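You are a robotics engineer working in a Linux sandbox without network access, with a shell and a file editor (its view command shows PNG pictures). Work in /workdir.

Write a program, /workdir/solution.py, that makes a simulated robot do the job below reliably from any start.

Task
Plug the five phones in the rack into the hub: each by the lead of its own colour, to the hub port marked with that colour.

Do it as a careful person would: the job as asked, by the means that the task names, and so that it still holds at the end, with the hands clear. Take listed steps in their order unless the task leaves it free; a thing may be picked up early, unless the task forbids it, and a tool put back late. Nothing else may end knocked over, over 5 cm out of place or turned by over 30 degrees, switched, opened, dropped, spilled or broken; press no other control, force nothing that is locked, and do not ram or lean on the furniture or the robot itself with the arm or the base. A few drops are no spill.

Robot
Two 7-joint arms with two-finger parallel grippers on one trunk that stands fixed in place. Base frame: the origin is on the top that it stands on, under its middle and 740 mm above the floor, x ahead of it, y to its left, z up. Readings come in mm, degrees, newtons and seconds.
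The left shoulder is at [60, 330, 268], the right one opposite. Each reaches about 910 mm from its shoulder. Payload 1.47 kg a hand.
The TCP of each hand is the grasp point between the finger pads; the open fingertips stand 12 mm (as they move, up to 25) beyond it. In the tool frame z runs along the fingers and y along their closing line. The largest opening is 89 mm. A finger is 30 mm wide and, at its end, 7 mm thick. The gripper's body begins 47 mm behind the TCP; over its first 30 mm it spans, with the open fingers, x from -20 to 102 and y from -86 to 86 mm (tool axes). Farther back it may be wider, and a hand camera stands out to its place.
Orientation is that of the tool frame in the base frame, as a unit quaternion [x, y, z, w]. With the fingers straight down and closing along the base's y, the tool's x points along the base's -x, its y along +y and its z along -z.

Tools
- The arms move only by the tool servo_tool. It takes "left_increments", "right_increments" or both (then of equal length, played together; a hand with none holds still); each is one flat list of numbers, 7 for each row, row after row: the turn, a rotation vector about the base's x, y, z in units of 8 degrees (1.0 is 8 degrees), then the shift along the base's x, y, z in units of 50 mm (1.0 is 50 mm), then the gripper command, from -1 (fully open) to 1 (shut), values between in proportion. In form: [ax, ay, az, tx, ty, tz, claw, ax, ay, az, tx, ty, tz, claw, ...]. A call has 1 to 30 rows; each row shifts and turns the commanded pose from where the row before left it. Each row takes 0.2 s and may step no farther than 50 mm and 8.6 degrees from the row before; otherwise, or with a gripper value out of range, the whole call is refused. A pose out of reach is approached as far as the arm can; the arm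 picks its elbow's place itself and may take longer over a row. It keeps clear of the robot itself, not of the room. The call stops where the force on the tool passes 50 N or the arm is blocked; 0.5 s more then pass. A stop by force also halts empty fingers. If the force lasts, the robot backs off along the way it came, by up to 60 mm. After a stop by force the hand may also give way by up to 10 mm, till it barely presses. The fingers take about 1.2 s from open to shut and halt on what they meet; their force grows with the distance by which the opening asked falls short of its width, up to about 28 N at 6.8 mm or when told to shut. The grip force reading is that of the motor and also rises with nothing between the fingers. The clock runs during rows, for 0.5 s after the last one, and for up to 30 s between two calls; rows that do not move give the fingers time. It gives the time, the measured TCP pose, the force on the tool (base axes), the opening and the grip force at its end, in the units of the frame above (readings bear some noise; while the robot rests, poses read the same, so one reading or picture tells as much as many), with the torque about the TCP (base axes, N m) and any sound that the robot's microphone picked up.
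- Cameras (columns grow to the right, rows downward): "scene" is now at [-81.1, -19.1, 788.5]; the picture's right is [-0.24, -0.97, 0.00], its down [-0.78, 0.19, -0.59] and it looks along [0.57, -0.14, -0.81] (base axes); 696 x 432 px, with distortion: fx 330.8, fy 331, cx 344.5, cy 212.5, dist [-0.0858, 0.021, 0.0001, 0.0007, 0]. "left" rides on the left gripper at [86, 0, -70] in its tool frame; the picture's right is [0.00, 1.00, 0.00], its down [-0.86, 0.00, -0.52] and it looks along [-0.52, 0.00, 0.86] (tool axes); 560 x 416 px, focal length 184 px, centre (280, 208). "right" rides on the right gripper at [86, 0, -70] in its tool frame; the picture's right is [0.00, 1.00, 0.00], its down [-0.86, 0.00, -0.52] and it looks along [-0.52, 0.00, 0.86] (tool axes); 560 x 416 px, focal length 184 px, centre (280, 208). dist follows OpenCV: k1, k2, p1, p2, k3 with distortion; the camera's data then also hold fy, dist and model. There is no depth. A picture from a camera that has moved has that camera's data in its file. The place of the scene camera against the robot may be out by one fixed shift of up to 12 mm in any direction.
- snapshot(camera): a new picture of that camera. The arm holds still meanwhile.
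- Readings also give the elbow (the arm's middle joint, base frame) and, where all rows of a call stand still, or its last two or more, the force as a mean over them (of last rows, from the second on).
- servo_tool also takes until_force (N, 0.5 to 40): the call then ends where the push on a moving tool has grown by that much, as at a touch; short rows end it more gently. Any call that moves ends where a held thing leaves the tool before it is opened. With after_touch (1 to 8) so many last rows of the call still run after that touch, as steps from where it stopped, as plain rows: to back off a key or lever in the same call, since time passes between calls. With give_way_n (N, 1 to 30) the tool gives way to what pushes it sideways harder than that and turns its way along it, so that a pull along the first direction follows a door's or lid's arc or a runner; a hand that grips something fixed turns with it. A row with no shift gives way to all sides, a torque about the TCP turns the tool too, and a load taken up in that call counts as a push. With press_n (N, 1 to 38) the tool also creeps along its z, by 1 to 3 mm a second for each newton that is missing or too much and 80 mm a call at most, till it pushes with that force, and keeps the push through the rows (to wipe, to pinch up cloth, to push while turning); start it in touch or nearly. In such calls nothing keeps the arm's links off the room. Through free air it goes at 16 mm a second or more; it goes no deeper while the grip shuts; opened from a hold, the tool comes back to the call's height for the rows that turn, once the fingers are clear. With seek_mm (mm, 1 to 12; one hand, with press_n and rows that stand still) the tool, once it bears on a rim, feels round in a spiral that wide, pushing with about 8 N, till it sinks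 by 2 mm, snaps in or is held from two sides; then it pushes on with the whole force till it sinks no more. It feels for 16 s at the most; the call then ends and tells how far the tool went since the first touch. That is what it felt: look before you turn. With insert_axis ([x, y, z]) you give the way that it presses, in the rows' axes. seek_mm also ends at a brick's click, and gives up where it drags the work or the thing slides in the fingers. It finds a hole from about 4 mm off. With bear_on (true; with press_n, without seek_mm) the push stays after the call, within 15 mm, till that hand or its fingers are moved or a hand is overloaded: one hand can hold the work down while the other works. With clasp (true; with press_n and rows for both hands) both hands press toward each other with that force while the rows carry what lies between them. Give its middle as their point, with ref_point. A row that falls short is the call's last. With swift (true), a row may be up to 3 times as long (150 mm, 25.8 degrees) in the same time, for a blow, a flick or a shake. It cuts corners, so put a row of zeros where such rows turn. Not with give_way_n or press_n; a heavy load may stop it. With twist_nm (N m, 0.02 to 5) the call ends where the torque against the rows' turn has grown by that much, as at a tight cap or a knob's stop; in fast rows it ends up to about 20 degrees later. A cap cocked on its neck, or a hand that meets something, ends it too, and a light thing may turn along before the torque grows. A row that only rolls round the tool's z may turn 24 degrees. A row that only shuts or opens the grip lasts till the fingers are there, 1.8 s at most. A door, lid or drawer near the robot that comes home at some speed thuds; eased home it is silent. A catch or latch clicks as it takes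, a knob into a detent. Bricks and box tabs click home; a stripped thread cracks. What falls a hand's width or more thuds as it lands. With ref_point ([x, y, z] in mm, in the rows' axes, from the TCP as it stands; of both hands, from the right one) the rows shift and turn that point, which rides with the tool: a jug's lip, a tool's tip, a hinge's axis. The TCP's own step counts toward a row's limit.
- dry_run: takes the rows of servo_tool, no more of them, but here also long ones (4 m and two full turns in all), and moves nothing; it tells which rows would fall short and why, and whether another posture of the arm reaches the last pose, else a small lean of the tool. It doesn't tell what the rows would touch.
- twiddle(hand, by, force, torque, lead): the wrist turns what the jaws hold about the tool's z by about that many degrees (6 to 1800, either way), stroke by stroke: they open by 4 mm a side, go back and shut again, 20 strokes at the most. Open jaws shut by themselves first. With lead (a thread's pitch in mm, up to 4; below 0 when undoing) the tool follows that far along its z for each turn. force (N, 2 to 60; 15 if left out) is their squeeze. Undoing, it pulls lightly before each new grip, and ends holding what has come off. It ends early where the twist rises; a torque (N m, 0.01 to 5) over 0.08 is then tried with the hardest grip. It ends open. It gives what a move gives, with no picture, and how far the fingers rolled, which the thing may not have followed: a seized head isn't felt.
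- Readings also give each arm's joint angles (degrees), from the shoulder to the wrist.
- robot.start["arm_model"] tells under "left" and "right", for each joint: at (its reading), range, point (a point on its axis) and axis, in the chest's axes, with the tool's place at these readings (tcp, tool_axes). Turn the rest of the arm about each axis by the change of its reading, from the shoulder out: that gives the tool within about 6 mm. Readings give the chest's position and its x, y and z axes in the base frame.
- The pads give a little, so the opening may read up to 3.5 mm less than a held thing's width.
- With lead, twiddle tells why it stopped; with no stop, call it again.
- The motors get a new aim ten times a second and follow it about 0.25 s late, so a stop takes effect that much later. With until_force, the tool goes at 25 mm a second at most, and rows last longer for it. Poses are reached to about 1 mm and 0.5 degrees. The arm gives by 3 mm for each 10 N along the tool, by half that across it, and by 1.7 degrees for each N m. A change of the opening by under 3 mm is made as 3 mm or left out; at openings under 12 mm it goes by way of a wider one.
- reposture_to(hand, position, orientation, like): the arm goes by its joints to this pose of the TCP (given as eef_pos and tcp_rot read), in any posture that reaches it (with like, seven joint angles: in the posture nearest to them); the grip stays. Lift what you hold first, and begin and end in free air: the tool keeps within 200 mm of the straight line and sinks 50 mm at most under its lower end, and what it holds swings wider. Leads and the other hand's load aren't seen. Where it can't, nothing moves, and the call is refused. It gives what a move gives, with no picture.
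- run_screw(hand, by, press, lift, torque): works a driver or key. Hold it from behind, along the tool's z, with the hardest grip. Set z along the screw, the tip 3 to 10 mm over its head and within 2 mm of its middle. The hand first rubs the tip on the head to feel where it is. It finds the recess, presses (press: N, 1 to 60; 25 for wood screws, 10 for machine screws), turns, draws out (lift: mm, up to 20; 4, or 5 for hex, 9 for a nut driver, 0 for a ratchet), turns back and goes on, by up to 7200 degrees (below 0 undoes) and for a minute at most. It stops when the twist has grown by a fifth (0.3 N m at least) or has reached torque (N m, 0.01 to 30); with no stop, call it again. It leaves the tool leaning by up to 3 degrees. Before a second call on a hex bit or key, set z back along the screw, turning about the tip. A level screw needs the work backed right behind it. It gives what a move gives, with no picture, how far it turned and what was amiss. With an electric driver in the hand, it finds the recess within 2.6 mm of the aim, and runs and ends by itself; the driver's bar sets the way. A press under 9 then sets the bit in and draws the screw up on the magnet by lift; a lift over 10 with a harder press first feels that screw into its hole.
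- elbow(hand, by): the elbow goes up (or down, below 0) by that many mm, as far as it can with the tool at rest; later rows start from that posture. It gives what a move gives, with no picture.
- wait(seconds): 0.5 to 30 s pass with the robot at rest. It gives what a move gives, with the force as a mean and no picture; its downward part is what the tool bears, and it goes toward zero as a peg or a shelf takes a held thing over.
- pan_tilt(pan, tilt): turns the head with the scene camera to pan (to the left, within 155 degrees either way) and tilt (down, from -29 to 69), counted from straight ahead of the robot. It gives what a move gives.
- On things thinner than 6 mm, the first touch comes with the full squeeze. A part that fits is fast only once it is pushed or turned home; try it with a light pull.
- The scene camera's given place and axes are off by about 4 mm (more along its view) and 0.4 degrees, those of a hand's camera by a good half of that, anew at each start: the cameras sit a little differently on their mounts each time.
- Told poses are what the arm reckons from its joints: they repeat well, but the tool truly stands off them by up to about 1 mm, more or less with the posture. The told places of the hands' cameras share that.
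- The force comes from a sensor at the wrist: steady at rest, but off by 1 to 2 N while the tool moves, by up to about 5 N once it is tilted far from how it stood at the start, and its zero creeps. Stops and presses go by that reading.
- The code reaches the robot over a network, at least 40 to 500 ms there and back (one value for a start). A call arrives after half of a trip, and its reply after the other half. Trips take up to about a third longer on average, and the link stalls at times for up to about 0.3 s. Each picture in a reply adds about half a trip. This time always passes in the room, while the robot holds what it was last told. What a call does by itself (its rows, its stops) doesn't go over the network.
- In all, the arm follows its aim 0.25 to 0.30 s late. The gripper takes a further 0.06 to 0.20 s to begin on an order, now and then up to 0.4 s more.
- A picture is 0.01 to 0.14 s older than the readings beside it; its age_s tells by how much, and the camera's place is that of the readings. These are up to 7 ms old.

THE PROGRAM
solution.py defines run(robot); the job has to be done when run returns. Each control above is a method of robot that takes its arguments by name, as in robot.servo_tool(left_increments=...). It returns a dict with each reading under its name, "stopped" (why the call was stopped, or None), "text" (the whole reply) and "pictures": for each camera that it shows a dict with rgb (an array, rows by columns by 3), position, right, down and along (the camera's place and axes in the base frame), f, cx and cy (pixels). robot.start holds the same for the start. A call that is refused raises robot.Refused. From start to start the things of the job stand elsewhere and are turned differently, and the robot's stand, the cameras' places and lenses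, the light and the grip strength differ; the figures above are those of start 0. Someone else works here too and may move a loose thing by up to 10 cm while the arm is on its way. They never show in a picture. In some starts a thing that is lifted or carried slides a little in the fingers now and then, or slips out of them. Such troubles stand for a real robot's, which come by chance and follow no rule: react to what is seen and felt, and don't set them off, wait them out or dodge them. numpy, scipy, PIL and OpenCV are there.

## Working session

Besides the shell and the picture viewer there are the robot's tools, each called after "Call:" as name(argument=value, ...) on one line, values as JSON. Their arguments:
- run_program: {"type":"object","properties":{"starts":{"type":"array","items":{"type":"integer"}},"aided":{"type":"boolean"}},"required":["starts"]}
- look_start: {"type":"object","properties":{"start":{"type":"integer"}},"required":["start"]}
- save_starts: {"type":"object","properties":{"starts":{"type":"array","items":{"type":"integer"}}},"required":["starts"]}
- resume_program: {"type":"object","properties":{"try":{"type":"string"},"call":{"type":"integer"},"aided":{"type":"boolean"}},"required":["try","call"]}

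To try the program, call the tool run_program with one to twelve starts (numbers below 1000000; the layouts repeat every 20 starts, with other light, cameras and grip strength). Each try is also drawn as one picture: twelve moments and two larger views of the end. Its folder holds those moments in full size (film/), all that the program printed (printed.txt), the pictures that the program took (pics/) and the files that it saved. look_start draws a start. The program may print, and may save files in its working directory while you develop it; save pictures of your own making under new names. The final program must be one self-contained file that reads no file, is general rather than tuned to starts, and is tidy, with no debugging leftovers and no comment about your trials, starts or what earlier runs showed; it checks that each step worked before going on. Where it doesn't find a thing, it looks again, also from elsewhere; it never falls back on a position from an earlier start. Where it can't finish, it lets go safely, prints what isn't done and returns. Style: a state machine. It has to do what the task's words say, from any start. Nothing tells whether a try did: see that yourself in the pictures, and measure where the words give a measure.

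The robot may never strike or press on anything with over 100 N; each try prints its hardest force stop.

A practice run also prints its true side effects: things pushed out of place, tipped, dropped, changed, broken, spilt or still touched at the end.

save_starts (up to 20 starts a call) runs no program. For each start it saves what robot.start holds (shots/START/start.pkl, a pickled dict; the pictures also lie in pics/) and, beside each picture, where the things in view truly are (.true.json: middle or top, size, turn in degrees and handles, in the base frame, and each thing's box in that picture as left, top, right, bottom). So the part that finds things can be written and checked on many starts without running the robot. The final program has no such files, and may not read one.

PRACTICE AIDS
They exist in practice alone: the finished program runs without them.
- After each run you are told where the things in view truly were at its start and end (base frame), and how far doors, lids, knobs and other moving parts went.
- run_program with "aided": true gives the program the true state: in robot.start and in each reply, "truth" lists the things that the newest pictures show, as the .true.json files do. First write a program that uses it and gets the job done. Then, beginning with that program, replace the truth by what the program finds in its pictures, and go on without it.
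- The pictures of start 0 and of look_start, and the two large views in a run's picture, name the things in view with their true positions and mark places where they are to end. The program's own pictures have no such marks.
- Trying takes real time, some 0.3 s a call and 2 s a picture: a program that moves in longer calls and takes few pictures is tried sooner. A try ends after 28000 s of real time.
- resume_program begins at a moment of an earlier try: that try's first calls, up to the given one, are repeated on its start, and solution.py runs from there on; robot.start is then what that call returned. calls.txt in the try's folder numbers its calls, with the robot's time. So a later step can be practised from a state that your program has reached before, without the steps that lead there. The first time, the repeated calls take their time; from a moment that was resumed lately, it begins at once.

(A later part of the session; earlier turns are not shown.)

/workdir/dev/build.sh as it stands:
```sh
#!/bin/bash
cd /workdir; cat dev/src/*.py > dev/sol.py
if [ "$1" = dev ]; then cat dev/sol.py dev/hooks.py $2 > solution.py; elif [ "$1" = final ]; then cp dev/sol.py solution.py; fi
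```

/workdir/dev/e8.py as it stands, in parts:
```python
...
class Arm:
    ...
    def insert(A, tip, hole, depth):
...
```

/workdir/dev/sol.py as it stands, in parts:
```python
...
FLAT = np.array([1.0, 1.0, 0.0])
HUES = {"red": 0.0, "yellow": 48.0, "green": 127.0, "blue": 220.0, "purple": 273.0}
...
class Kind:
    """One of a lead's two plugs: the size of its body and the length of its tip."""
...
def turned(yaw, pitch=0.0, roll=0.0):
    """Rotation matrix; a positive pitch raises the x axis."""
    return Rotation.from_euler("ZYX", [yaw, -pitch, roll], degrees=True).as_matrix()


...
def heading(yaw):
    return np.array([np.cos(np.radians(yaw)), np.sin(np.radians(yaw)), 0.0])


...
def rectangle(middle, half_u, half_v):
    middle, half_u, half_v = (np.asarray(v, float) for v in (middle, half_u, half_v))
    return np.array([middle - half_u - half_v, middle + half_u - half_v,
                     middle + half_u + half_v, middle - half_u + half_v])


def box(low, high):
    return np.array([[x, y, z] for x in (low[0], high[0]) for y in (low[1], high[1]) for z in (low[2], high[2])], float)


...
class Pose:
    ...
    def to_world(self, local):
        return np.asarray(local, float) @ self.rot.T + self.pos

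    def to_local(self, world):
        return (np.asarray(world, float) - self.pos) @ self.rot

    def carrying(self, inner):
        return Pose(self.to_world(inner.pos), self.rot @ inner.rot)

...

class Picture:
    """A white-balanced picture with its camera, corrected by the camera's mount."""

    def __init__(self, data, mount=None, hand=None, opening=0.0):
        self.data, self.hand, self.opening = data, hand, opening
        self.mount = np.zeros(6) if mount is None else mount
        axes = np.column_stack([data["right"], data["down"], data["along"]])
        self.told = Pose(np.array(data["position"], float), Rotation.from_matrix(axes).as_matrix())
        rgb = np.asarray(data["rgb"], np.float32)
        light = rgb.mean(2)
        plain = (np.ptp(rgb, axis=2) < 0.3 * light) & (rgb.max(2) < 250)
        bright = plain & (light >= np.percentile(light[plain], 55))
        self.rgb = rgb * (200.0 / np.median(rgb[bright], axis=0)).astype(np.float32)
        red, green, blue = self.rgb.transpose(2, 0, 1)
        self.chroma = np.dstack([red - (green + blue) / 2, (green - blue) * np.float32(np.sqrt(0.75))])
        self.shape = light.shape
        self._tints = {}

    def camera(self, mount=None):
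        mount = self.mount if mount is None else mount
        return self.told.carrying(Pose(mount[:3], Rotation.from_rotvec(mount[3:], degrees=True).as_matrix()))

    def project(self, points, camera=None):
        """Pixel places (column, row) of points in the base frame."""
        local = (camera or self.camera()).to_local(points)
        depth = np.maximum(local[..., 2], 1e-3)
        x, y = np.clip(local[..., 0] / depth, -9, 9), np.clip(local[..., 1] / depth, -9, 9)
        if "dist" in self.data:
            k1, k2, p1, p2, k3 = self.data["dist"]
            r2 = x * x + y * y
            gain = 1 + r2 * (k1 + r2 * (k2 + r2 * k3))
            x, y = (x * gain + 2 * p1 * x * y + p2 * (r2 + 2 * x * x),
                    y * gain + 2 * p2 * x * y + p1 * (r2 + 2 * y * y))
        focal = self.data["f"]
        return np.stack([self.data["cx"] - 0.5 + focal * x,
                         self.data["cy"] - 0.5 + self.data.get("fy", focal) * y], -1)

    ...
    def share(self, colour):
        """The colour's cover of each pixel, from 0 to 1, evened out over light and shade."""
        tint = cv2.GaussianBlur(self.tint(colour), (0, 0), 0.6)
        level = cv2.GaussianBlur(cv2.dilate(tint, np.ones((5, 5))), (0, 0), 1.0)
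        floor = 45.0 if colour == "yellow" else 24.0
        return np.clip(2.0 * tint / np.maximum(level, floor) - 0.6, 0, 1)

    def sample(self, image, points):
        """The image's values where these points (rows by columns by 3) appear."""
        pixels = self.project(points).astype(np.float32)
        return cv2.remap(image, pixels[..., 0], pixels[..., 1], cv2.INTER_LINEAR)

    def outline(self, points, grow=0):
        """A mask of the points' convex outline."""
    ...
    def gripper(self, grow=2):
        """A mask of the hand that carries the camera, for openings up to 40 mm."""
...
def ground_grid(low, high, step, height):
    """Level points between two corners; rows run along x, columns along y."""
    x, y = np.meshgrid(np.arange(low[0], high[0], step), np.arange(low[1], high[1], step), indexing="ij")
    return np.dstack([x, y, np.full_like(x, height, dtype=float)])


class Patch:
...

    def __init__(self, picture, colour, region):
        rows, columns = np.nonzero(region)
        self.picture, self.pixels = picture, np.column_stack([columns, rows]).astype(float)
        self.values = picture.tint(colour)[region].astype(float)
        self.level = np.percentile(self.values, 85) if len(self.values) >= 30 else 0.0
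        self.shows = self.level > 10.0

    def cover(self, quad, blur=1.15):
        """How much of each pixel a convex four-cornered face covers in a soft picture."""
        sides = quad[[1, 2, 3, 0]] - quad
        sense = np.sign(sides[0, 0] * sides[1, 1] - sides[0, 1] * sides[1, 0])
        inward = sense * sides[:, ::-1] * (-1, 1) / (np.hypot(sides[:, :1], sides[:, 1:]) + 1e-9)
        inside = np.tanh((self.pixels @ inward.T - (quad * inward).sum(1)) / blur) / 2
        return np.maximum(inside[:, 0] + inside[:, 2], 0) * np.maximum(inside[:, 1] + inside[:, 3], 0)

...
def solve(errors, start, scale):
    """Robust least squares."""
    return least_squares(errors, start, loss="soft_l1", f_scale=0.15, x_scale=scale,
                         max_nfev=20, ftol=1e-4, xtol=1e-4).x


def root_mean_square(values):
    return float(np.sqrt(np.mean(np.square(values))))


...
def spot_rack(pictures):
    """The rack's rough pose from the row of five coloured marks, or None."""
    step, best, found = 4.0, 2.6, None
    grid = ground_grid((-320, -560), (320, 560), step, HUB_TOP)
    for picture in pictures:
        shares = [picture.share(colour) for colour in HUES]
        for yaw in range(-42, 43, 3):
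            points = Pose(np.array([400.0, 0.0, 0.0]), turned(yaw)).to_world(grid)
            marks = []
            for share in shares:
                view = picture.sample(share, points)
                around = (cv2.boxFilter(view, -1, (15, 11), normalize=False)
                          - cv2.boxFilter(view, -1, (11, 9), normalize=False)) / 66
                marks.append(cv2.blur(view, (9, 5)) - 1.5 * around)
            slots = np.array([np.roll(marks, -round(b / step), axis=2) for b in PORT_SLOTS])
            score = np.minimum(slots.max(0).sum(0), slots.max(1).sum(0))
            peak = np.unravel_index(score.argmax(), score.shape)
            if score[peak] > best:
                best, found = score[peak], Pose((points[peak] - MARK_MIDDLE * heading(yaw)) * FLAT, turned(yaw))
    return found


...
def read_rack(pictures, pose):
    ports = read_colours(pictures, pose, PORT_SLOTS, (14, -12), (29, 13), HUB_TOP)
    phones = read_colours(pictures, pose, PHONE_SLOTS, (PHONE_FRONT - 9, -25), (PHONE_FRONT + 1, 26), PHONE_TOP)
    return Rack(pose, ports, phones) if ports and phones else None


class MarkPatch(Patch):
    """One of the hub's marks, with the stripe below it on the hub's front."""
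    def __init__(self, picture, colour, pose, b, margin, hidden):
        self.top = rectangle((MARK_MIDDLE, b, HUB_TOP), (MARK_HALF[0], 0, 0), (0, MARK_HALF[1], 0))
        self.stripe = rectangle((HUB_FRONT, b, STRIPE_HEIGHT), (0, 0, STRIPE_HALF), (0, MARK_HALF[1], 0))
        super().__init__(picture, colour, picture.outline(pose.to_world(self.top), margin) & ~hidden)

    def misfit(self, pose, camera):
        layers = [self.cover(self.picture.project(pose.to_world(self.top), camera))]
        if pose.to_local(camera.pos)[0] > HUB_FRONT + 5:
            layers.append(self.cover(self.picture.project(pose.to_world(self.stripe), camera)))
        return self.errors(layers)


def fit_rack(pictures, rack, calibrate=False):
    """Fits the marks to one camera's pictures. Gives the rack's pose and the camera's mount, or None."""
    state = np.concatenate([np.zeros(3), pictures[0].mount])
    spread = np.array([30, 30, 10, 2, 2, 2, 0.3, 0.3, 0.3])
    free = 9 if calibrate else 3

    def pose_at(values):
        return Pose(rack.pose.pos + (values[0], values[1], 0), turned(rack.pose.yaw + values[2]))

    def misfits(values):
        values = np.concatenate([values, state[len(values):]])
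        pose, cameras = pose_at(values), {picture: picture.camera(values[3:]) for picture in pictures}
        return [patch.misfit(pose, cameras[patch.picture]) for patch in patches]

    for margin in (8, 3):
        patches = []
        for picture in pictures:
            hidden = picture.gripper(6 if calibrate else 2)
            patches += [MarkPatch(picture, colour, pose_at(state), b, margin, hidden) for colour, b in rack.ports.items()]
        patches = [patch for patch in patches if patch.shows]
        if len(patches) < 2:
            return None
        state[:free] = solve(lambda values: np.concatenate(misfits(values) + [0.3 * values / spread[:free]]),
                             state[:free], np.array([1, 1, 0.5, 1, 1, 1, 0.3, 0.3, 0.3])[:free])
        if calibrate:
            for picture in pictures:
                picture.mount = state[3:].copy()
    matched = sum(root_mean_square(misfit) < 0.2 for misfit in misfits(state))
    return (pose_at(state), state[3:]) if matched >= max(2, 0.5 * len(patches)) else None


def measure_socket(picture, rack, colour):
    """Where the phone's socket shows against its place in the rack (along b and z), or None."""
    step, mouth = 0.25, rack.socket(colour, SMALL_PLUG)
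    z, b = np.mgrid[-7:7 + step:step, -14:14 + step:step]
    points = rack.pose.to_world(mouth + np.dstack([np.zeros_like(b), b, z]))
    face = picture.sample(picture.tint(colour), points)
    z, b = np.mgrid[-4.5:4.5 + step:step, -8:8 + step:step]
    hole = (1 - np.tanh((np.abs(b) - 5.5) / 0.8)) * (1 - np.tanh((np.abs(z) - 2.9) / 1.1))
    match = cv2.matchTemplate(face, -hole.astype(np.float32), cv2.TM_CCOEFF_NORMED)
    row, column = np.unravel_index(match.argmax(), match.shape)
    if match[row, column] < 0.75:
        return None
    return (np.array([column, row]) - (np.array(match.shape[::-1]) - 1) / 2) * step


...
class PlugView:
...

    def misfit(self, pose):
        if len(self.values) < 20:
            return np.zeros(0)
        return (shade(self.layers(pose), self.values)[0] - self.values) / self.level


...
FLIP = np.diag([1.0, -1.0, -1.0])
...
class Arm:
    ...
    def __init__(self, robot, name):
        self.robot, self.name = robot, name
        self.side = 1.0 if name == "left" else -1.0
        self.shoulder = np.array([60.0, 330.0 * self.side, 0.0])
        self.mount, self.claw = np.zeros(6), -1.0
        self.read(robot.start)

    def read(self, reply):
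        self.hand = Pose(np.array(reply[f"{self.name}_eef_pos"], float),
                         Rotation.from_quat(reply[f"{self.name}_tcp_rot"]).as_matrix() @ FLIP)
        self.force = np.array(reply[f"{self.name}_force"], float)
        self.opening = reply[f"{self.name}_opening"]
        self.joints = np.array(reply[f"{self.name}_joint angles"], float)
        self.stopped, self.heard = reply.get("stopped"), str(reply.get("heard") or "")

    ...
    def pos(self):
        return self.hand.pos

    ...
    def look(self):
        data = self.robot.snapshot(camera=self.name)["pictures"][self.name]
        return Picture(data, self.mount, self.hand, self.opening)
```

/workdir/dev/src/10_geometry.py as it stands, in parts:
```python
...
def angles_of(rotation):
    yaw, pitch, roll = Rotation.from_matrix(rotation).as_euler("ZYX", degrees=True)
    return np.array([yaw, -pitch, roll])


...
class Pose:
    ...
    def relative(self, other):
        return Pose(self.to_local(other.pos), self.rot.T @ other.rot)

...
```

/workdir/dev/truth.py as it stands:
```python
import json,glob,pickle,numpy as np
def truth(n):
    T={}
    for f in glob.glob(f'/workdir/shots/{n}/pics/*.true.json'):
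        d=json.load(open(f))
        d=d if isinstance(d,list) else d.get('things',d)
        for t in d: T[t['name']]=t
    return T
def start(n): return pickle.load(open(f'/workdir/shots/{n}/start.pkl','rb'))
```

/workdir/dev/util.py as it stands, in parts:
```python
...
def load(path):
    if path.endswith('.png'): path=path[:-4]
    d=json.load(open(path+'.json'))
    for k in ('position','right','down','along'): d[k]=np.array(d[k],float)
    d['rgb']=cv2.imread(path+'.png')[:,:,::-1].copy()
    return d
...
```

```bash
cd /workdir; cat > dev/t4.py <<'E'
import sys,time,pickle; sys.path.insert(0,'/workdir/dev')
from sol import *
np.set_printoptions(precision=2,suppress=True,linewidth=200)
def mk(e,mode,mount=None):
    p=Picture(e[0],mount,Pose(e[1],e[2]),e[3])
    if mode==1: p.told=Pose(p.hand.to_world((85.6,0,70.4)),p.told.rot)
    if mode==2: p.told=p.hand.carrying(Pose(np.array([85.6,0,70.4]),turned(-90,0,148.9)))
    if mode==3: p.told=Pose(2*p.hand.to_world((85.6,0,70.4))-p.told.pos,p.told.rot)
    return p
if __name__=='__main__':
  for run in ['011_start13','011_start0','011_start7']:
    S=pickle.load(open(f'/workdir/runs/{run}/store.pkl','rb')); h=S['T']['flashing hub']; c=np.array(h['centre'])*FLAT
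    for arm in ('left','right'):
        for mode in (0,1,2):
            pics=[mk(e,mode) for e in S['cal'][arm]]
            rack=read_rack(pics,spot_rack(pics[1:2])); f=fit_rack(pics,rack,True); rack.pose=f[0]
            each=np.array([np.r_[(g:=fit_rack([p],rack))[0].pos[:2]-f[0].pos[:2],g[0].yaw-f[0].yaw] for p in pics])
            print(run,arm,mode,(f[0].pos-c)[:2],round(f[0].yaw+90-h['yaw'],2),f[1],'rms',np.sqrt((each**2).mean(0)))
E
python3 dev/t4.py
```

```text
011_start13 left 0 [ 0.77 -0.48] -0.35 [-0.18  1.82 -2.12  0.35 -0.14 -0.08] rms [0.58 0.17 0.18]
011_start13 left 1 [ 0.92 -0.12] -0.39 [ 0.29  1.25 -1.53  0.31 -0.3  -0.06] rms [0.51 0.19 0.22]
011_start13 left 2 [ 0.61 -0.26] -0.33 [ 0.01  1.07 -1.57  0.26 -0.23 -0.08] rms [0.45 0.14 0.22]
011_start13 right 0 [3.05 0.5 ] -0.05 [-0.    3.65  2.72  0.17 -0.06 -0.24] rms [0.69 0.04 0.14]
011_start13 right 1 [ 2.21 -0.31] -0.08 [-0.71  3.07  2.23 -0.04  0.07 -0.16] rms [0.53 0.13 0.21]
011_start13 right 2 [ 1.99 -0.28] -0.1 [-0.32  3.97  2.32  0.21 -0.07 -0.19] rms [0.64 0.02 0.08]
011_start0 left 0 [1.71 0.08] -0.27 [ 1.88  0.43 -2.39  0.24  0.14  0.1 ] rms [0.26 0.14 0.12]
011_start0 left 1 [1.35 0.19] -0.29 [ 2.04 -0.19 -1.88  0.22  0.08  0.1 ] rms [0.24 0.11 0.12]
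011_start0 left 2 [ 1.45 -0.1 ] -0.24 [ 2.62  0.59 -1.82  0.42 -0.08 -0.01] rms [0.21 0.07 0.09]
011_start0 right 0 [0.78 0.41] -0.4 [ 1.11 -1.98 -3.1   0.53  0.34  0.52] rms [0.44 0.06 0.1 ]
011_start0 right 1 [1.49 0.09] -0.28 [ 1.22 -2.   -3.34  0.47  0.3   0.38] rms [0.51 0.1  0.07]
011_start0 right 2 [ 1.46 -0.31] -0.12 [ 1.23 -1.88 -3.21  0.49  0.33  0.21] rms [0.58 0.13 0.07]
011_start7 left 0 [ 1.63 -0.15] 0.42 [-1.66  2.08 -1.71  0.6  -0.06 -0.28] rms [0.38 0.13 0.11]
011_start7 left 1 [1.1  0.34] 0.11 [-1.81  2.31 -0.6   0.82 -0.22  0.04] rms [0.81 0.16 0.16]
011_start7 left 2 [1.26 0.42] 0.03 [-2.04  2.   -0.68  0.68 -0.2   0.16] rms [0.9  0.25 0.24]
011_start7 right 0 [ 0.64 -0.97] -0.19 [ 1.97  0.79  2.89  0.51 -0.34  0.23] rms [0.45 0.07 0.04]
011_start7 right 1 [ 1.2  -0.81] 0.57 [ 0.78  1.84  2.8   0.82  0.17 -0.43] rms [0.75 0.07 0.06]
011_start7 right 2 [ 1.28 -0.64] 0.21 [ 1.35  1.31  2.64  0.61 -0.11 -0.1 ] rms [0.71 0.07 0.05]
```

```bash
cd /workdir; cat > dev/t5.py <<'E'
import sys,time,pickle; sys.path.insert(0,'/workdir/dev')
from t4 import *
import sol
S=pickle.load(open(f'/workdir/runs/011_start13/store.pkl','rb'))
rows=[]
for arm in ('left','right'):
    pics=[mk(e,0) for e in S['cal'][arm]]
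    rack=read_rack(pics,spot_rack(pics[1:2])); f=fit_rack(pics,rack,True); rack.pose=f[0]
    for p in pics:
        a=np.zeros(p.shape,np.float32)
        for c,b in rack.ports.items():
            m=MarkPatch(p,c,f[0],b,5,p.gripper()); ij=m.pixels.astype(int)
            if m.shows: a[ij[:,1],ij[:,0]]=m.misfit(f[0],p.camera())
        G=f[0].to_world(ground_grid((0,-130),(50,130),1/3,104))
        rows.append(np.hstack([p.sample(p.rgb,G)[:,:,::-1],np.dstack([128+300*p.sample(a,G)]*3)]))
cv2.imwrite('/workdir/tmp/a.png',np.clip(np.vstack(rows),0,255).astype(np.uint8))
E
python3 dev/t5.py
```

```text
(no output)
```

View /workdir/tmp/a.png

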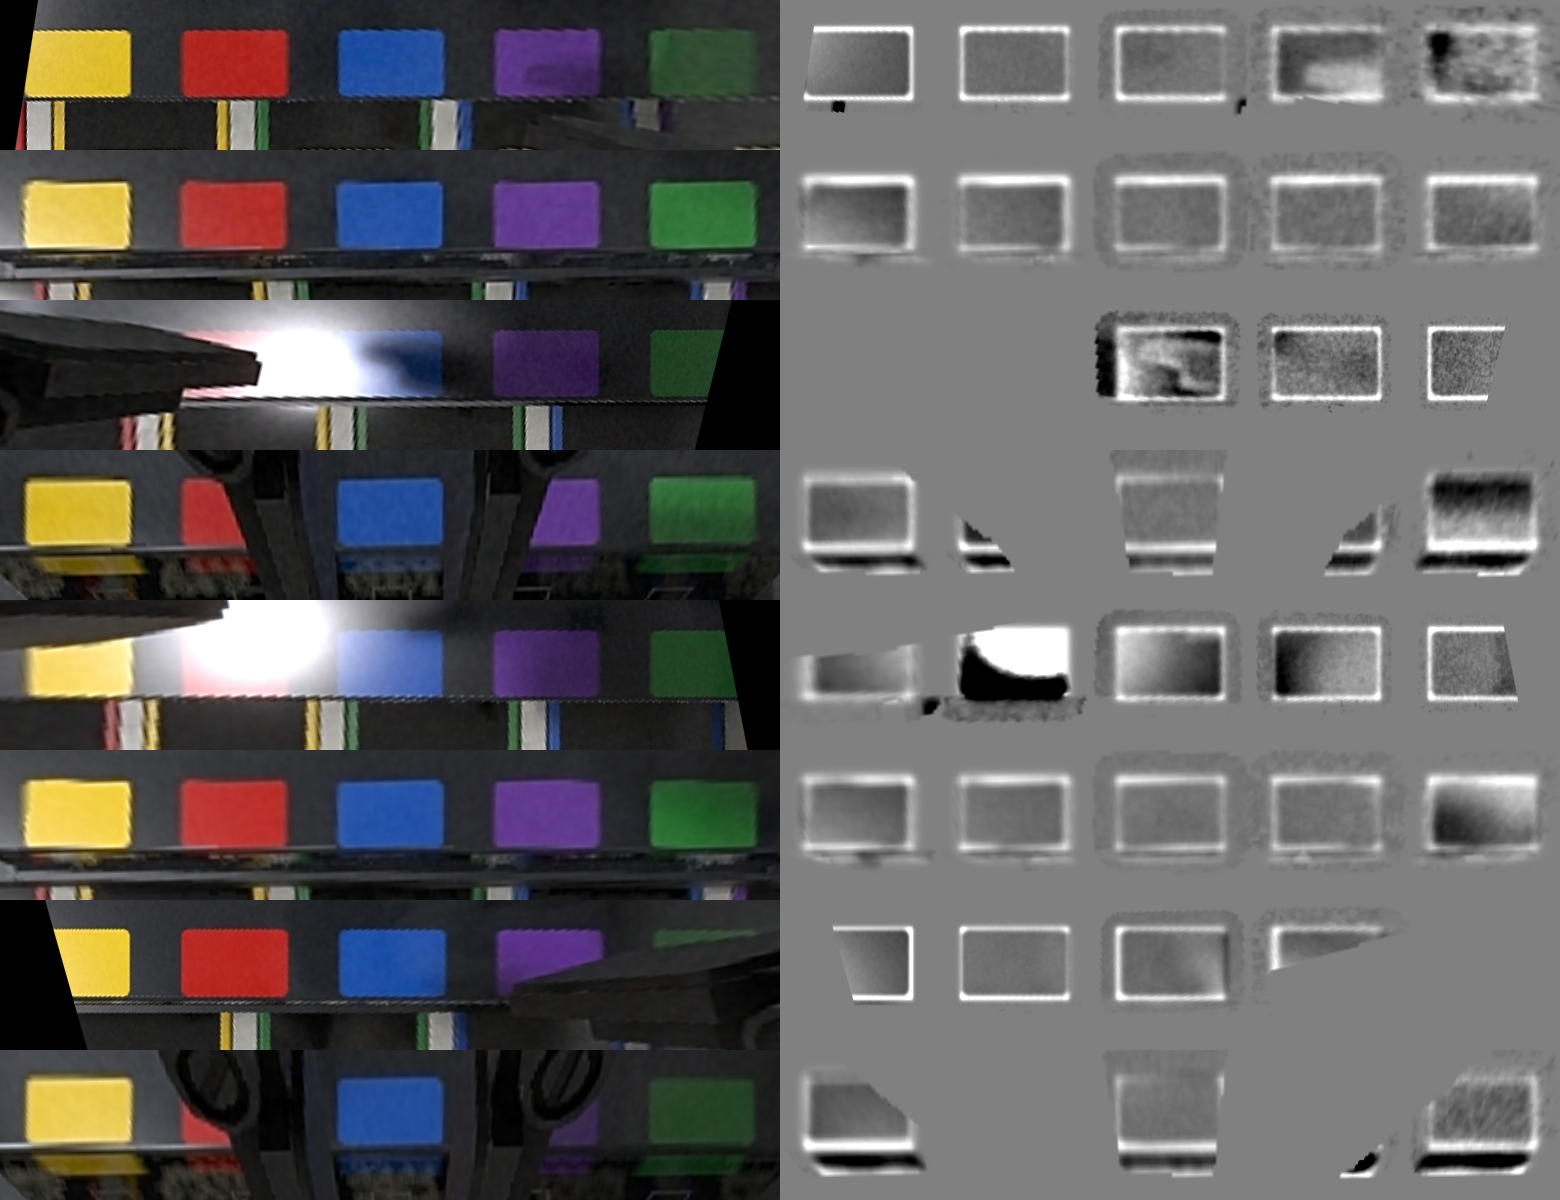

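```bash
cd /workdir; python3 - <<'E'
p='dev/src/20_picture.py'; s=open(p).read()
s=s.replace('''    def __init__(self, picture, colour, region):
        rows, columns = np.nonzero(region)
        self.picture, self.pixels = picture, np.column_stack([columns, rows]).astype(float)
        self.values = picture.tint(colour)[region].astype(float)
        self.level = np.percentile(self.values, 85) if len(self.values) >= 30 else 0.0
        self.shows = self.level > 10.0
''','''    def __init__(self, picture, image, region, faintest):
        rows, columns = np.nonzero(region)
        self.picture, self.pixels = picture, np.column_stack([columns, rows]).astype(float)
        self.values = image[region].astype(float)
        self.level = np.percentile(self.values, 85) if len(self.values) >= 30 else 0.0
        self.shows = self.level > faintest
''')
s=s.replace('''        tint = cv2.GaussianBlur(self.tint(colour), (0, 0), 0.6)
        level = cv2.GaussianBlur(cv2.dilate(tint, np.ones((5, 5))), (0, 0), 1.0)
        floor = 45.0 if colour == "yellow" else 24.0
        return np.clip(2.0 * tint / np.maximum(level, floor) - 0.6, 0, 1)
''','''        if colour not in self._shares:
            tint = cv2.GaussianBlur(self.tint(colour), (0, 0), 0.6)
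            level = cv2.GaussianBlur(cv2.dilate(tint, np.ones((5, 5))), (0, 0), 1.0)
            floor = 45.0 if colour == "yellow" else 24.0
            self._shares[colour] = np.clip(2.0 * tint / np.maximum(level, floor) - 0.6, 0, 1)
        return self._shares[colour]
''').replace("self._tints = {}","self._tints, self._shares = {}, {}")
open(p,'w').write(s)
p='dev/src/30_rack.py'; s=open(p).read()
s=s.replace("super().__init__(picture, colour, picture.outline(pose.to_world(self.top), margin) & ~hidden)","super().__init__(picture, picture.share(colour), picture.outline(pose.to_world(self.top), margin) & ~hidden, 0.5)")
s=s.replace('''        shares = [picture.share(colour) for colour in HUES]
''','').replace('''            for share in shares:
                view = picture.sample(share, points)''','''            for colour in HUES:
                view = picture.sample(picture.share(colour), points)''')
open(p,'w').write(s)
E
bash dev/build.sh; cat > dev/t6.py <<'E'
import sys,time,pickle; sys.path.insert(0,'/workdir/dev')
from t4 import *
import sol
D=[]
for run in ['011_start13','011_start0','011_start7']:
    S=pickle.load(open(f'/workdir/runs/{run}/store.pkl','rb'))
    for arm in ('left','right'):
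        pics=[mk(e,0) for e in S['cal'][arm]]; D.append((pics,read_rack(pics,spot_rack(pics[1:2])),S['T']['flashing hub']))
g=np.array([11,17,97,2.5,104.,17])
def setg(g): sol.MARK_HALF=(g[0],g[1]); sol.STRIPE_HEIGHT=g[2]; sol.STRIPE_HALF=g[3]; sol.HUB_TOP=g[4]
for it in range(3):
    setg(g); P=[]
    for pics,rack,h in D:
        f=fit_rack(pics,rack,True); rack.pose=f[0]
        each=np.array([np.r_[(q:=fit_rack([p],rack))[0].pos[:2]-f[0].pos[:2],q[0].yaw-f[0].yaw] for p in pics])
        print((f[0].pos-h['centre'])[:2],round(f[0].yaw+90-h['yaw'],2),f[1],'rms',np.sqrt((each**2).mean(0)))
        P+=[(m,f[0],b) for p in pics for c,b in rack.ports.items() if (m:=MarkPatch(p,c,f[0],b,4,p.gripper())).shows]
    def e(g):
        o=[]
        for m,pose,b in P:
            m.top=rectangle((sol.MARK_MIDDLE,b,g[4]),(g[0],0,0),(0,g[1],0)); m.stripe=rectangle((35,b,g[2]),(0,0,g[3]),(0,g[5],0))
            o.append(m.misfit(pose,m.picture.camera()))
        return np.concatenate(o)
    g=solve(e,g,np.ones(6)); print('g',g)
E
python3 dev/t6.py
```

```text
[ 0.72 -0.53] -0.23 [-0.5  -0.   -1.67 -0.15 -0.07 -0.13] rms [0.1  0.08 0.06]
[3.04 0.47] -0.11 [ 0.23  1.7   3.29 -0.32 -0.13 -0.24] rms [0.09 0.06 0.06]
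[1.74 0.1 ] -0.46 [ 1.69 -2.12 -1.68 -0.42  0.17  0.22] rms [0.47 0.09 0.06]Traceback (most recent call last):
  File "/workdir/dev/t6.py", line 15, in <module>
    each=np.array([np.r_[(q:=fit_rack([p],rack))[0].pos[:2]-f[0].pos[:2],q[0].yaw-f[0].yaw] for p in pics])
                         ~~~~~~~~~~~~~~~~~~~~~~~^^^
TypeError: 'NoneType' object is not subscriptable
```

```bash
cd /workdir; sed -i 's/each=np.array(\[np.r_\[(q:=fit_rack(\[p\],rack))\[0\].pos\[:2\]-f\[0\].pos\[:2\],q\[0\].yaw-f\[0\].yaw\] for p in pics\])/each=np.array([np.r_[q[0].pos[:2]-f[0].pos[:2],q[0].yaw-f[0].yaw] for p in pics if (q:=fit_rack([p],rack))])/; s/,.rms.,np.sqrt((each\*\*2).mean(0)))/,"rms",np.sqrt((each**2).mean(0)),len(each))/' dev/t6.py; python3 dev/t6.py
```

```text
[ 0.72 -0.53] -0.23 [-0.5  -0.   -1.67 -0.15 -0.07 -0.13] rms [0.1  0.08 0.06] 4
[3.04 0.47] -0.11 [ 0.23  1.7   3.29 -0.32 -0.13 -0.24] rms [0.09 0.06 0.06] 4
[1.74 0.1 ] -0.46 [ 1.69 -2.12 -1.68 -0.42  0.17  0.22] rms [0.47 0.09 0.06] 4
[0.74 0.33] -0.35 [ 1.36 -4.24 -2.45 -0.07  0.28  0.43] rms [0.04 0.06 0.03] 3
[ 1.7  -0.01] 0.29 [-1.6   0.2  -1.18  0.12 -0.09 -0.25] rms [0.14 0.06 0.05] 4
[ 0.67 -1.14] 0.18 [ 1.61 -0.87  3.23  0.08 -0.2  -0.08] rms [0.13 0.14 0.03] 4
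g [ 11.06  17.46 101.08  -1.86 103.92  16.78]
[ 0.73 -0.46] -0.24 [-0.4   0.13 -1.65 -0.12 -0.11 -0.12] rms [0.1  0.06 0.07] 4
[3.03 0.41] -0.09 [ 0.11  1.9   3.43 -0.28 -0.09 -0.24] rms [0.12 0.05 0.06] 4
[1.72 0.1 ] -0.37 [ 1.68 -1.59 -1.72 -0.27  0.19  0.16] rms [0.13 0.05 0.07] 4
[0.73 0.27] -0.32 [ 1.28 -3.88 -2.45  0.03  0.32  0.39] rms [0.04 0.05 0.04] 4
[1.67 0.03] 0.23 [-1.55  0.39 -1.04  0.16 -0.1  -0.19] rms [0.08 0.03 0.03] 4
[ 0.66 -1.1 ] 0.03 [ 1.7  -0.76  3.26  0.11 -0.26  0.04] rms [0.11 0.05 0.03] 4
g [ 11.07  17.47 101.02  -1.92 103.91  16.79]
[ 0.73 -0.46] -0.24 [-0.4   0.14 -1.64 -0.11 -0.11 -0.12] rms [0.1  0.06 0.07] 4
[3.03 0.41] -0.09 [ 0.1   1.91  3.43 -0.27 -0.09 -0.24] rms [0.12 0.05 0.07] 4
[1.72 0.1 ] -0.37 [ 1.68 -1.58 -1.72 -0.27  0.19  0.16] rms [0.12 0.05 0.07] 4
[0.73 0.27] -0.32 [ 1.28 -3.88 -2.44  0.03  0.32  0.39] rms [0.04 0.05 0.04] 4
[1.67 0.02] 0.23 [-1.55  0.4  -1.03  0.17 -0.1  -0.19] rms [0.08 0.03 0.03] 4
[ 0.66 -1.09] 0.01 [ 1.72 -0.75  3.27  0.12 -0.27  0.06] rms [0.11 0.05 0.03] 4
g [ 11.07  17.47 101.    -1.95 103.9   16.79]
```

```bash
cd /workdir; sed -i 's/^MARK_MIDDLE, MARK_HALF, STRIPE_HEIGHT, STRIPE_HALF = .*/MARK_MIDDLE, MARK_HALF, STRIPE_HEIGHT, STRIPE_HALF = 22.4, (11.0, 17.5), 101.0, 2.0/' dev/src/10_geometry.py; bash dev/build.sh; sed -i 's/each=np.array(\[np.r_\[(g:=fit_rack(\[p\],rack))\[0\].pos\[:2\]-f\[0\].pos\[:2\],g\[0\].yaw-f\[0\].yaw\] for p in pics\])/each=np.array([np.r_[q[0].pos[:2]-f[0].pos[:2],q[0].yaw-f[0].yaw] for p in pics if (q:=fit_rack([p],rack))])/; s/for mode in (0,1,2)/for mode in (0,1,2,3)/' dev/t4.py; python3 dev/t4.py; python3 - <<'E'
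import sys; sys.path.insert(0,'/workdir/dev')
from t4 import *
from truth import *
o=[]
for n in range(20):
    s=start(n)
    for h in ('left','right'):
        hand=Pose(np.array(s[h+'_eef_pos']),Rotation.from_quat(s[h+'_tcp_rot']).as_matrix()@FLIP); r=hand.relative(Picture(s['pictures'][h]).told)
        m=s['arm_model'][h]
        o.append(np.r_[r.pos,angles_of(r.rot),np.array(m['tcp'])+[0,0,268]-hand.pos])
o=np.array(o); print(o.mean(0),o.std(0)); print(o[:8])
E
```

```text
011_start13 left 0 [-0.65 -0.57] -0.26 [-0.29  0.33 -1.79 -0.09 -0.14 -0.12] rms [0.1  0.06 0.09]
011_start13 left 1 [-0.56 -0.2 ] -0.33 [ 0.2  -0.24 -1.24 -0.13 -0.3  -0.08] rms [0.19 0.13 0.14]
011_start13 left 2 [-0.81 -0.36] -0.21 [-0.16 -0.37 -1.27 -0.16 -0.21 -0.13] rms [0.22 0.04 0.07]
011_start13 left 3 [-0.47  0.19] -0.42 [ 0.74 -0.84 -0.67 -0.17 -0.47 -0.04] rms [0.28 0.19 0.2 ]
011_start13 right 0 [1.64 0.28] -0.06 [-0.    1.96  3.23 -0.3  -0.06 -0.25] rms [0.06 0.05 0.06]
011_start13 right 1 [ 0.72 -0.49] -0.03 [-0.65  1.41  2.54 -0.53  0.06 -0.24] rms [0.14 0.13 0.13]
011_start13 right 2 [ 0.53 -0.45] -0.07 [-0.33  2.23  2.8  -0.28 -0.07 -0.23] rms [0.1  0.05 0.05]
011_start13 right 3 [-0.22 -1.23] -0.01 [-1.3   0.86  1.77 -0.77  0.17 -0.21] rms [0.22 0.26 0.2 ]
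011_start0 left 0 [ 0.31 -0.02] -0.39 [ 1.69 -1.47 -1.83 -0.26  0.19  0.18] rms [0.48 0.04 0.07]
011_start0 left 1 [-0.03  0.13] -0.44 [ 1.88 -2.18 -1.3  -0.31  0.12  0.2 ] rms [0.48 0.02 0.05]
011_start0 left 2 [ 0.07 -0.09] -0.43 [ 2.48 -1.57 -1.2  -0.16 -0.06  0.11] rms [0.47 0.09 0.05]
011_start0 left 3 [-0.38  0.27] -0.5 [ 2.08 -2.89 -0.74 -0.36  0.05  0.22] rms [0.5  0.05 0.06]
011_start0 right 0 [-0.65  0.15] -0.33 [ 1.21 -3.95 -2.56 -0.02  0.33  0.42] rms [0.21 0.07 0.07]
011_start0 right 1 [ 0.04 -0.19] -0.22 [ 1.25 -4.04 -2.74 -0.09  0.32  0.32] rms [0.2  0.04 0.04]
011_start0 right 2 [-0.01 -0.58] -0.05 [ 1.23 -3.98 -2.63 -0.09  0.34  0.16] rms [0.15 0.04 0.06]
011_start0 right 3 [ 0.74 -0.54] -0.1 [ 1.29 -4.14 -2.92 -0.16  0.3   0.2 ] rms [0.2  0.04 0.02]
011_start7 left 0 [0.27 0.08] 0.22 [-1.51  0.31 -1.15  0.11 -0.11 -0.19] rms [0.26 0.02 0.02]
011_start7 left 1 [-0.31  0.56] -0.13 [-1.55  0.58 -0.36  0.36 -0.29  0.14] rms [0.21 0.07 0.05]
011_start7 left 2 [-0.22  0.62] -0.15 [-1.76  0.12 -0.42  0.17 -0.27  0.17] rms [0.28 0.13 0.16]
011_start7 left 3 [-0.89  1.07] -0.5 [-1.57  0.64  0.44  0.55 -0.5   0.49] rms [0.63 0.18 0.07]
011_start7 right 0 [-0.73 -1.05] 0.03 [ 1.69 -0.8   3.15  0.07 -0.26  0.05] rms [0.2  0.05 0.04]
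011_start7 right 1 [-0.16 -0.89] 0.75 [ 0.53 -0.02  3.24  0.32  0.23 -0.55] rms [0.12 0.1  0.07]
011_start7 right 2 [-0.13 -0.68] 0.33 [ 1.12 -0.55  3.06  0.1  -0.07 -0.17] rms [0.07 0.03 0.06]
011_start7 right 3 [ 0.43 -0.71] 1.48 [-0.6   0.82  3.5   0.61  0.71 -1.17] rms [0.26 0.19 0.12]
[ 85.67   0.02  70.09 -90.01   0.01 148.88   0.03   0.05   0.03] [0.54 0.44 0.52 0.06 0.06 0.05 0.13 0.09 0.11]
[[ 85.4    0.1   69.5  -90.05   0.1  148.87  -0.1    0.2    0.1 ]
 [ 86.4   -0.33  70.6  -89.97   0.07 148.86   0.1    0.     0.1 ]
 [ 85.6    0.3   69.7  -89.97   0.07 148.85   0.1    0.     0.  ]
 [ 84.96  -0.4   70.57 -89.94   0.1  148.9    0.1    0.     0.  ]
 [ 85.8    0.2   69.5  -90.12   0.   148.95   0.1    0.    -0.1 ]
 [ 84.9   -0.4   70.5  -90.11  -0.02 148.92   0.     0.     0.1 ]
 [ 85.4    0.51  69.8  -89.99   0.11 148.85   0.2    0.     0.  ]
 [ 85.6   -0.8   70.4  -90.06   0.08 148.84   0.3    0.1    0.1 ]]
```

```bash
cd /workdir; python3 - <<'E'
p='dev/src/20_picture.py'; s=open(p).read()
s=s.replace('''    """A white-balanced picture with its camera, corrected by the camera's mount."""

    def __init__(self, data, mount=None, hand=None, opening=0.0):
        self.data, self.hand, self.opening = data, hand, opening
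        self.mount = np.zeros(6) if mount is None else mount
        axes = np.column_stack([data["right"], data["down"], data["along"]])
        self.told = Pose(np.array(data["position"], float), Rotation.from_matrix(axes).as_matrix())
''','''    """A white-balanced picture with its camera's pose and, if a hand carries it, that hand's."""

    def __init__(self, data, camera=None, hand=None, opening=0.0):
        self.data, self.hand, self.opening = data, hand, opening
        self.camera = camera or told_camera(data)
''')
s=s.replace('''    def camera(self, mount=None):
        mount = self.mount if mount is None else mount
        return self.told.carrying(Pose(mount[:3], Rotation.from_rotvec(mount[3:], degrees=True).as_matrix()))

''','').replace("(camera or self.camera())","(camera or self.camera)")
s=s.replace('''class Picture:''','''def told_camera(data):
    axes = np.column_stack([data["right"], data["down"], data["along"]])
    return Pose(np.array(data["position"], float), Rotation.from_matrix(axes).as_matrix())


class Picture:''')
open(p,'w').write(s)
p='dev/src/30_rack.py'; s=open(p).read()
a=s.index('def fit_rack'); b=s.index('def measure_socket')
s=s[:a]+'''def fit_rack(pictures, rack, calibrate=False):
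    """Fits the marks to one camera's pictures and gives the rack's pose, or None.

    To calibrate, the camera's place on its hand is fitted too and put right in the pictures.
    """
    free = 9 if calibrate else 3
    spread = np.array([30, 30, 10, 2, 2, 2, 0.3, 0.3, 0.3])[:free]
    cameras, change = [picture.camera for picture in pictures], np.zeros(free)

    def pose_at(change):
        return Pose(rack.pose.pos + (change[0], change[1], 0), turned(rack.pose.yaw + change[2]))

    def misfits(change):
        if calibrate:
            correction = Pose(change[3:6], Rotation.from_rotvec(change[6:], degrees=True).as_matrix())
            for picture, camera in zip(pictures, cameras):
                picture.camera = camera.carrying(correction)
        pose = pose_at(change)
        return [patch.misfit(pose) for patch in patches]

    for margin in (8, 3):
        patches = []
        for picture in pictures:
            hidden = picture.gripper(6 if calibrate else 2)
            patches += [MarkPatch(picture, colour, pose_at(change), b, margin, hidden) for colour, b in rack.ports.items()]
        patches = [patch for patch in patches if patch.shows]
        if len(patches) < 2:
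            return None
        change = solve(lambda trial: np.concatenate(misfits(trial) + [0.3 * trial / spread]), change, np.minimum(spread, 1))
        matched = sum(root_mean_square(misfit) < 0.2 for misfit in misfits(change))
    return pose_at(change) if matched >= max(2, 0.5 * len(patches)) else None


'''+s[b:]
s=s.replace("def misfit(self, pose, camera):","def misfit(self, pose):").replace("pose.to_world(self.top), camera)","pose.to_world(self.top))").replace("pose.to_world(self.stripe), camera)","pose.to_world(self.stripe))").replace("pose.to_local(camera.pos)","pose.to_local(self.picture.camera.pos)")
open(p,'w').write(s)
p='dev/src/20_picture.py'; s=open(p).read()
s=s.replace("def project(self, points, camera=None):","def project(self, points):").replace("(camera or self.camera).to_local","self.camera.to_local")
open(p,'w').write(s)
p='dev/src/50_arm.py'; s=open(p).read()
s=s.replace('''        self.mount, self.claw = np.zeros(6), -1.0
        self.read(robot.start)
''','''        self.claw = -1.0
        self.read(robot.start)
        self.lens = self.hand.relative(told_camera(robot.start["pictures"][name]))
''').replace("Picture(data, self.mount, self.hand, self.opening)","Picture(data, self.hand.carrying(self.lens), self.hand, self.opening)")
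open(p,'w').write(s)
E
cat > dev/src/40_plug.py <<'E'
# --------------------------------------------------------------------- plugs

RELIEF_LENGTH, RELIEF_RADIUS, CABLE_RADIUS = 8.0, 2.4, 1.8


@dataclass
class Sighting:
    """A plug's pose as fitted to pictures; misfit is the mean error as a share of its colour."""
    kind: Kind
    pose: Pose
    misfit: float


class PlugPatch(Patch):
    """A plug's body and the root of its cable in one picture."""

    def __init__(self, picture, colour, kind, pose, margin, hidden):
        self.half = np.array([kind.length, kind.width, kind.height]) / 2
        region = picture.outline(pose.to_world(box(-self.half, self.half)), margin) & ~hidden
        super().__init__(picture, picture.tint(colour), region, 10.0)

    def misfit(self, pose):
        """One layer stands for each half of each face of the body, and one for the cable's root."""
        eye, spans = pose.to_local(self.picture.camera.pos), np.diag(self.half)
        across = np.cross(eye, (1.0, 0.0, 0.0))
        across *= RELIEF_RADIUS / (np.linalg.norm(across) + 1e-9)
        quads = [rectangle(np.sign(eye[axis]) * spans[axis], spans[axis - 1], spans[axis - 2]) for axis in range(3)]
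        quads.append(rectangle(spans[0] + (RELIEF_LENGTH - 1, 0, 0), (RELIEF_LENGTH, 0, 0), across))
        quads = self.picture.project(pose.to_world(np.array(quads)))
        front, back = self.picture.project(pose.to_world([-spans[0], spans[0]]))
        rearward = np.clip((self.pixels - front) @ (back - front) / ((back - front) @ (back - front) + 1.0), 0, 1)
        end, side, top = (self.cover(quads[axis]) * (abs(eye[axis]) > self.half[axis]) for axis in range(3))
        root = self.cover(quads[3])
        if eye[0] > 0:
            end, side, top = end * (1 - root), side * (1 - root), top * (1 - root)
        else:
            root = root * np.clip(1 - end - side - top, 0, 1)
        return self.errors([end, root, side * rearward, side * (1 - rearward), top * rearward, top * (1 - rearward)])


def fit_plug(pictures, colour, kind, guess, spread, hidden=None, margins=(6, 3)):
    """Fits the plug's box to the pictures. spread: trust in the guess's x, y, z, yaw, pitch, roll."""
    start, spread = angles_of(guess.rot), np.asarray(spread, float)
    level_axes, change = turned(start[0]), np.zeros(6)
    hidden = hidden or [picture.gripper() for picture in pictures]

    def pose_at(change):
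        return Pose(guess.pos + level_axes @ change[:3], turned(*(start + change[3:])))

    def errors(change):
        pose = pose_at(change)
        return np.concatenate([patch.misfit(pose) for patch in patches] + [0.25 * change / spread])

    for margin in margins:
        patches = [PlugPatch(picture, colour, kind, pose_at(change), margin, mask) for picture, mask in zip(pictures, hidden)]
        patches = [patch for patch in patches if patch.shows]
        if 2 * len(patches) <= len(pictures):
            return Sighting(kind, guess, 1.0)
        change = solve(errors, change, [1, 1, 1, 5, 5, 8])
    pose = pose_at(change)
    return Sighting(kind, pose, float(np.mean([root_mean_square(patch.misfit(pose)) for patch in patches])))


E
bash dev/build.sh; cat > dev/t7.py <<'E'
import sys,time,pickle; sys.path.insert(0,'/workdir/dev')
from sol import *
import sol
np.set_printoptions(precision=1,suppress=True,linewidth=200)
def mk(e,lens): 
    h=Pose(e[1],e[2]); return Picture(e[0],h.carrying(lens),h,e[3])
def vis(pics,col,s):
    o=[]
    for p in pics:
        v=PlugPatch(p,col,s.kind,s.pose,3,p.gripper()); a=np.zeros(p.shape); b=a.copy(); ij=v.pixels.astype(int)
        a[ij[:,1],ij[:,0]]=v.values/v.level; b[ij[:,1],ij[:,0]]=v.misfit(s.pose)
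        c=p.project(s.pose.pos).astype(int); sl=(slice(c[1]-28,c[1]+28),slice(c[0]-20,c[0]+20))
        o.append(np.vstack([p.rgb[sl][:,:,::-1],np.dstack([128+b[sl]*300]*3)]))
    return cv2.resize(np.clip(np.hstack(o),0,255).astype(np.uint8),None,fx=2.6,fy=2.6,interpolation=0)
D=[]
for run in ['011_start13','011_start0','011_start7']:
    S=pickle.load(open(f'/workdir/runs/{run}/store.pkl','rb'))
    e=S['cal']['right'][0]; lens=Pose(e[1],e[2]).relative(told_camera(e[0]))
    pics=[mk(e,lens) for e in S['cal']['right']]; rack=read_rack(pics,spot_rack(pics[1:2])); fit_rack(pics,rack,True); lens=pics[0].hand.relative(pics[0].camera)
    for name,es in S['plugs']: D.append((name,S['T'][name],[mk(e,lens) for e in es]))
if __name__=='__main__':
  K={'flat':np.array([22,15.,7.6]),'small':np.array([20,11.5,7.])}
  for it in range(2):
    rows=[]; F=[]
    for name,t,pics in D:
        col,kn,_=name.split(); k=Kind(kn,*K[kn],10 if kn=='flat' else 7); hd=t['yaw']-90
        tp=Pose(np.array(t['centre'])+heading(hd)*k.tip/2,turned(hd)); t0=time.time()
        s=fit_plug(pics,col,k,Pose(tp.pos+[2,-2,1],turned(hd+10)),[10,10,10,30,30,30]); r=tp.relative(s.pose)
        if it: print(name,r.pos,angles_of(r.rot),round(s.misfit,3),round(time.time()-t0,2))
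        rows.append(vis(pics,col,s)); F.append((col,s,pics))
    for kn in K:
        P=[(PlugPatch(p,col,s.kind,s.pose,3,p.gripper()),s.pose) for col,s,pics in F if s.kind.name==kn for p in pics]
        def e(g):
            sol.RELIEF_RADIUS=g[3]
            for m,_ in P: m.half=g[:3]/2
            return np.concatenate([m.misfit(pose) for m,pose in P if m.shows])
        g=solve(e,np.r_[K[kn],2.4],np.ones(4)); K[kn]=g[:3]; print(kn,g)
  cv2.imwrite('/workdir/tmp/a.png',np.vstack([np.hstack(rows[i:i+5]) for i in (0,5,10)]))
E
python3 dev/t7.py
```

```text
flat [22.9 15.2  6.5  2.8]
small [20.9 11.7  5.9  2.8]
purple flat plug [-0.  -0.2 -0.5] [ 0.2 -1.3 -0.5] 0.05 0.15
blue small plug [-0.2  0.1 -1.1] [-0.4 -0.2  1.1] 0.063 0.1
red flat plug [-1.   1.   0.3] [0.4 0.4 1.2] 0.047 0.13
yellow small plug [-1.   0.7  0.4] [ 0.6 -3.8 -6.8] 0.086 0.11
green flat plug [-0.1 -0.6 -0.1] [0.5 0.7 0.1] 0.045 0.1
purple flat plug [ 0.2 -0.   1.1] [-0.4 -0.9 -3. ] 0.06 0.12
blue small plug [-0.2 -0.  -0.2] [ 0.6  1.8 -0.4] 0.048 0.11
red flat plug [-0.3  0.3  0.4] [ 1.2 -0.3 -4.7] 0.069 0.11
yellow small plug [ 0.1  0.6 -0.1] [1.1 1.5 0.1] 0.048 0.18
green flat plug [-1.4 -0.4  0.1] [-0.7 -0.1  0.1] 0.05 0.12
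purple flat plug [-0.6  0.7  1. ] [0.4 1.  1.4] 0.06 0.13
blue small plug [-1.7 -0.4 -0.2] [ 0.4 -0.2  3. ] 0.055 0.1
red flat plug [0.8 0.3 1.5] [ 0.9  0.9 -5.4] 0.085 0.13
yellow small plug [0.6 0.7 1. ] [ 1.1  1.9 -7. ] 0.08 0.12
green flat plug [-1.2  0.9  0.5] [0.1 1.1 4.1] 0.049 0.11
flat [23.  15.2  6.4  2.8]
small [21.1 11.8  5.6  2.8]
```

View /workdir/tmp/a.png

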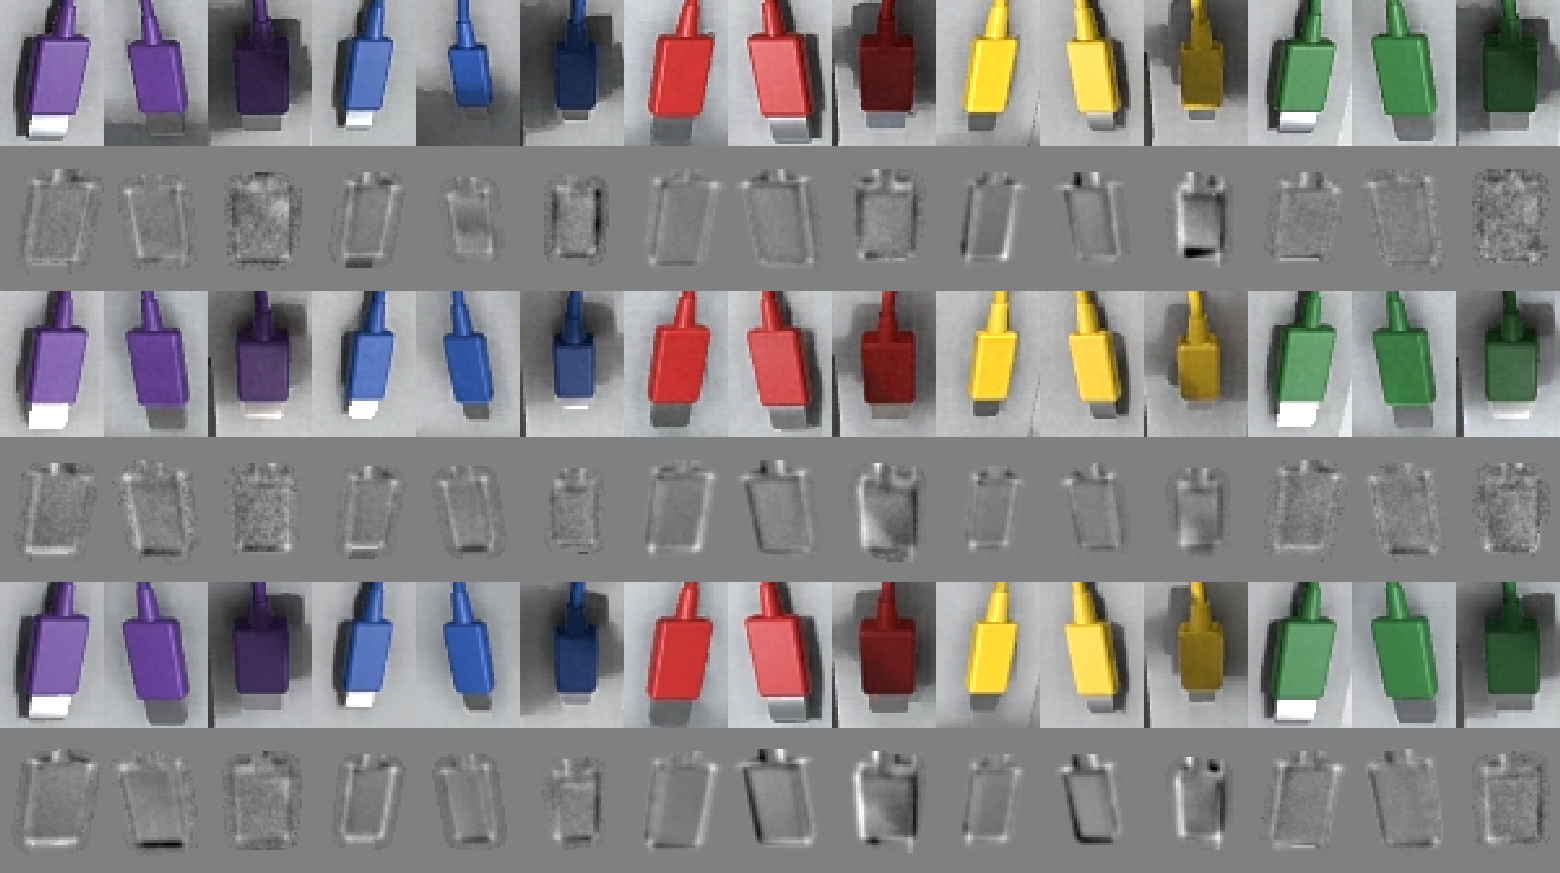

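```bash
cd /workdir; cat > dev/t8.py <<'E'
import sys,time; sys.path.insert(0,'/workdir/dev')
from sol import *
from truth import *
o=[]
for n in [1,4,8,10,12,13,14,16,19,5]:
    s=start(n); p=Picture(s['pictures']['scene']); G=ground_grid((0,-700),(900,900),3.,0)[::-1,::-1]
    im=np.clip(p.sample(p.rgb,G),0,255).astype(np.uint8)[:,:,::-1].copy()
    for x in range(0,900,100): cv2.line(im,(0,int((900-x)/3)),(8,int((900-x)/3)),(0,255,255)); cv2.putText(im,str(x),(10,int((900-x)/3)+3),0,.3,(0,0,255))
    for y in range(-600,900,200): cv2.putText(im,str(y),(int((900-y)/3)-10,12),0,.3,(0,0,255))
    r=spot_rack([Picture(q) for q in s['pictures'].values()])
    for b,sd in [(0,1),(52,1),(104,-1),(-104,-1),(-52,-1)]:
        q=r.to_world(np.array([72,b,0])+262*heading(sd*54)); cv2.circle(im,(int((900-q[1])/3),int((900-q[0])/3)),3,(255,0,255),-1)
    cv2.putText(im,str(n),(480,290),0,.6,(0,255,0)); o.append(im)
o+=[o[0]*0]*2
cv2.imwrite('/workdir/tmp/a.png',np.vstack([np.hstack(o[i:i+3]) for i in range(0,12,3)]))
E
python3 dev/t8.py
```

```text
(no output)
```

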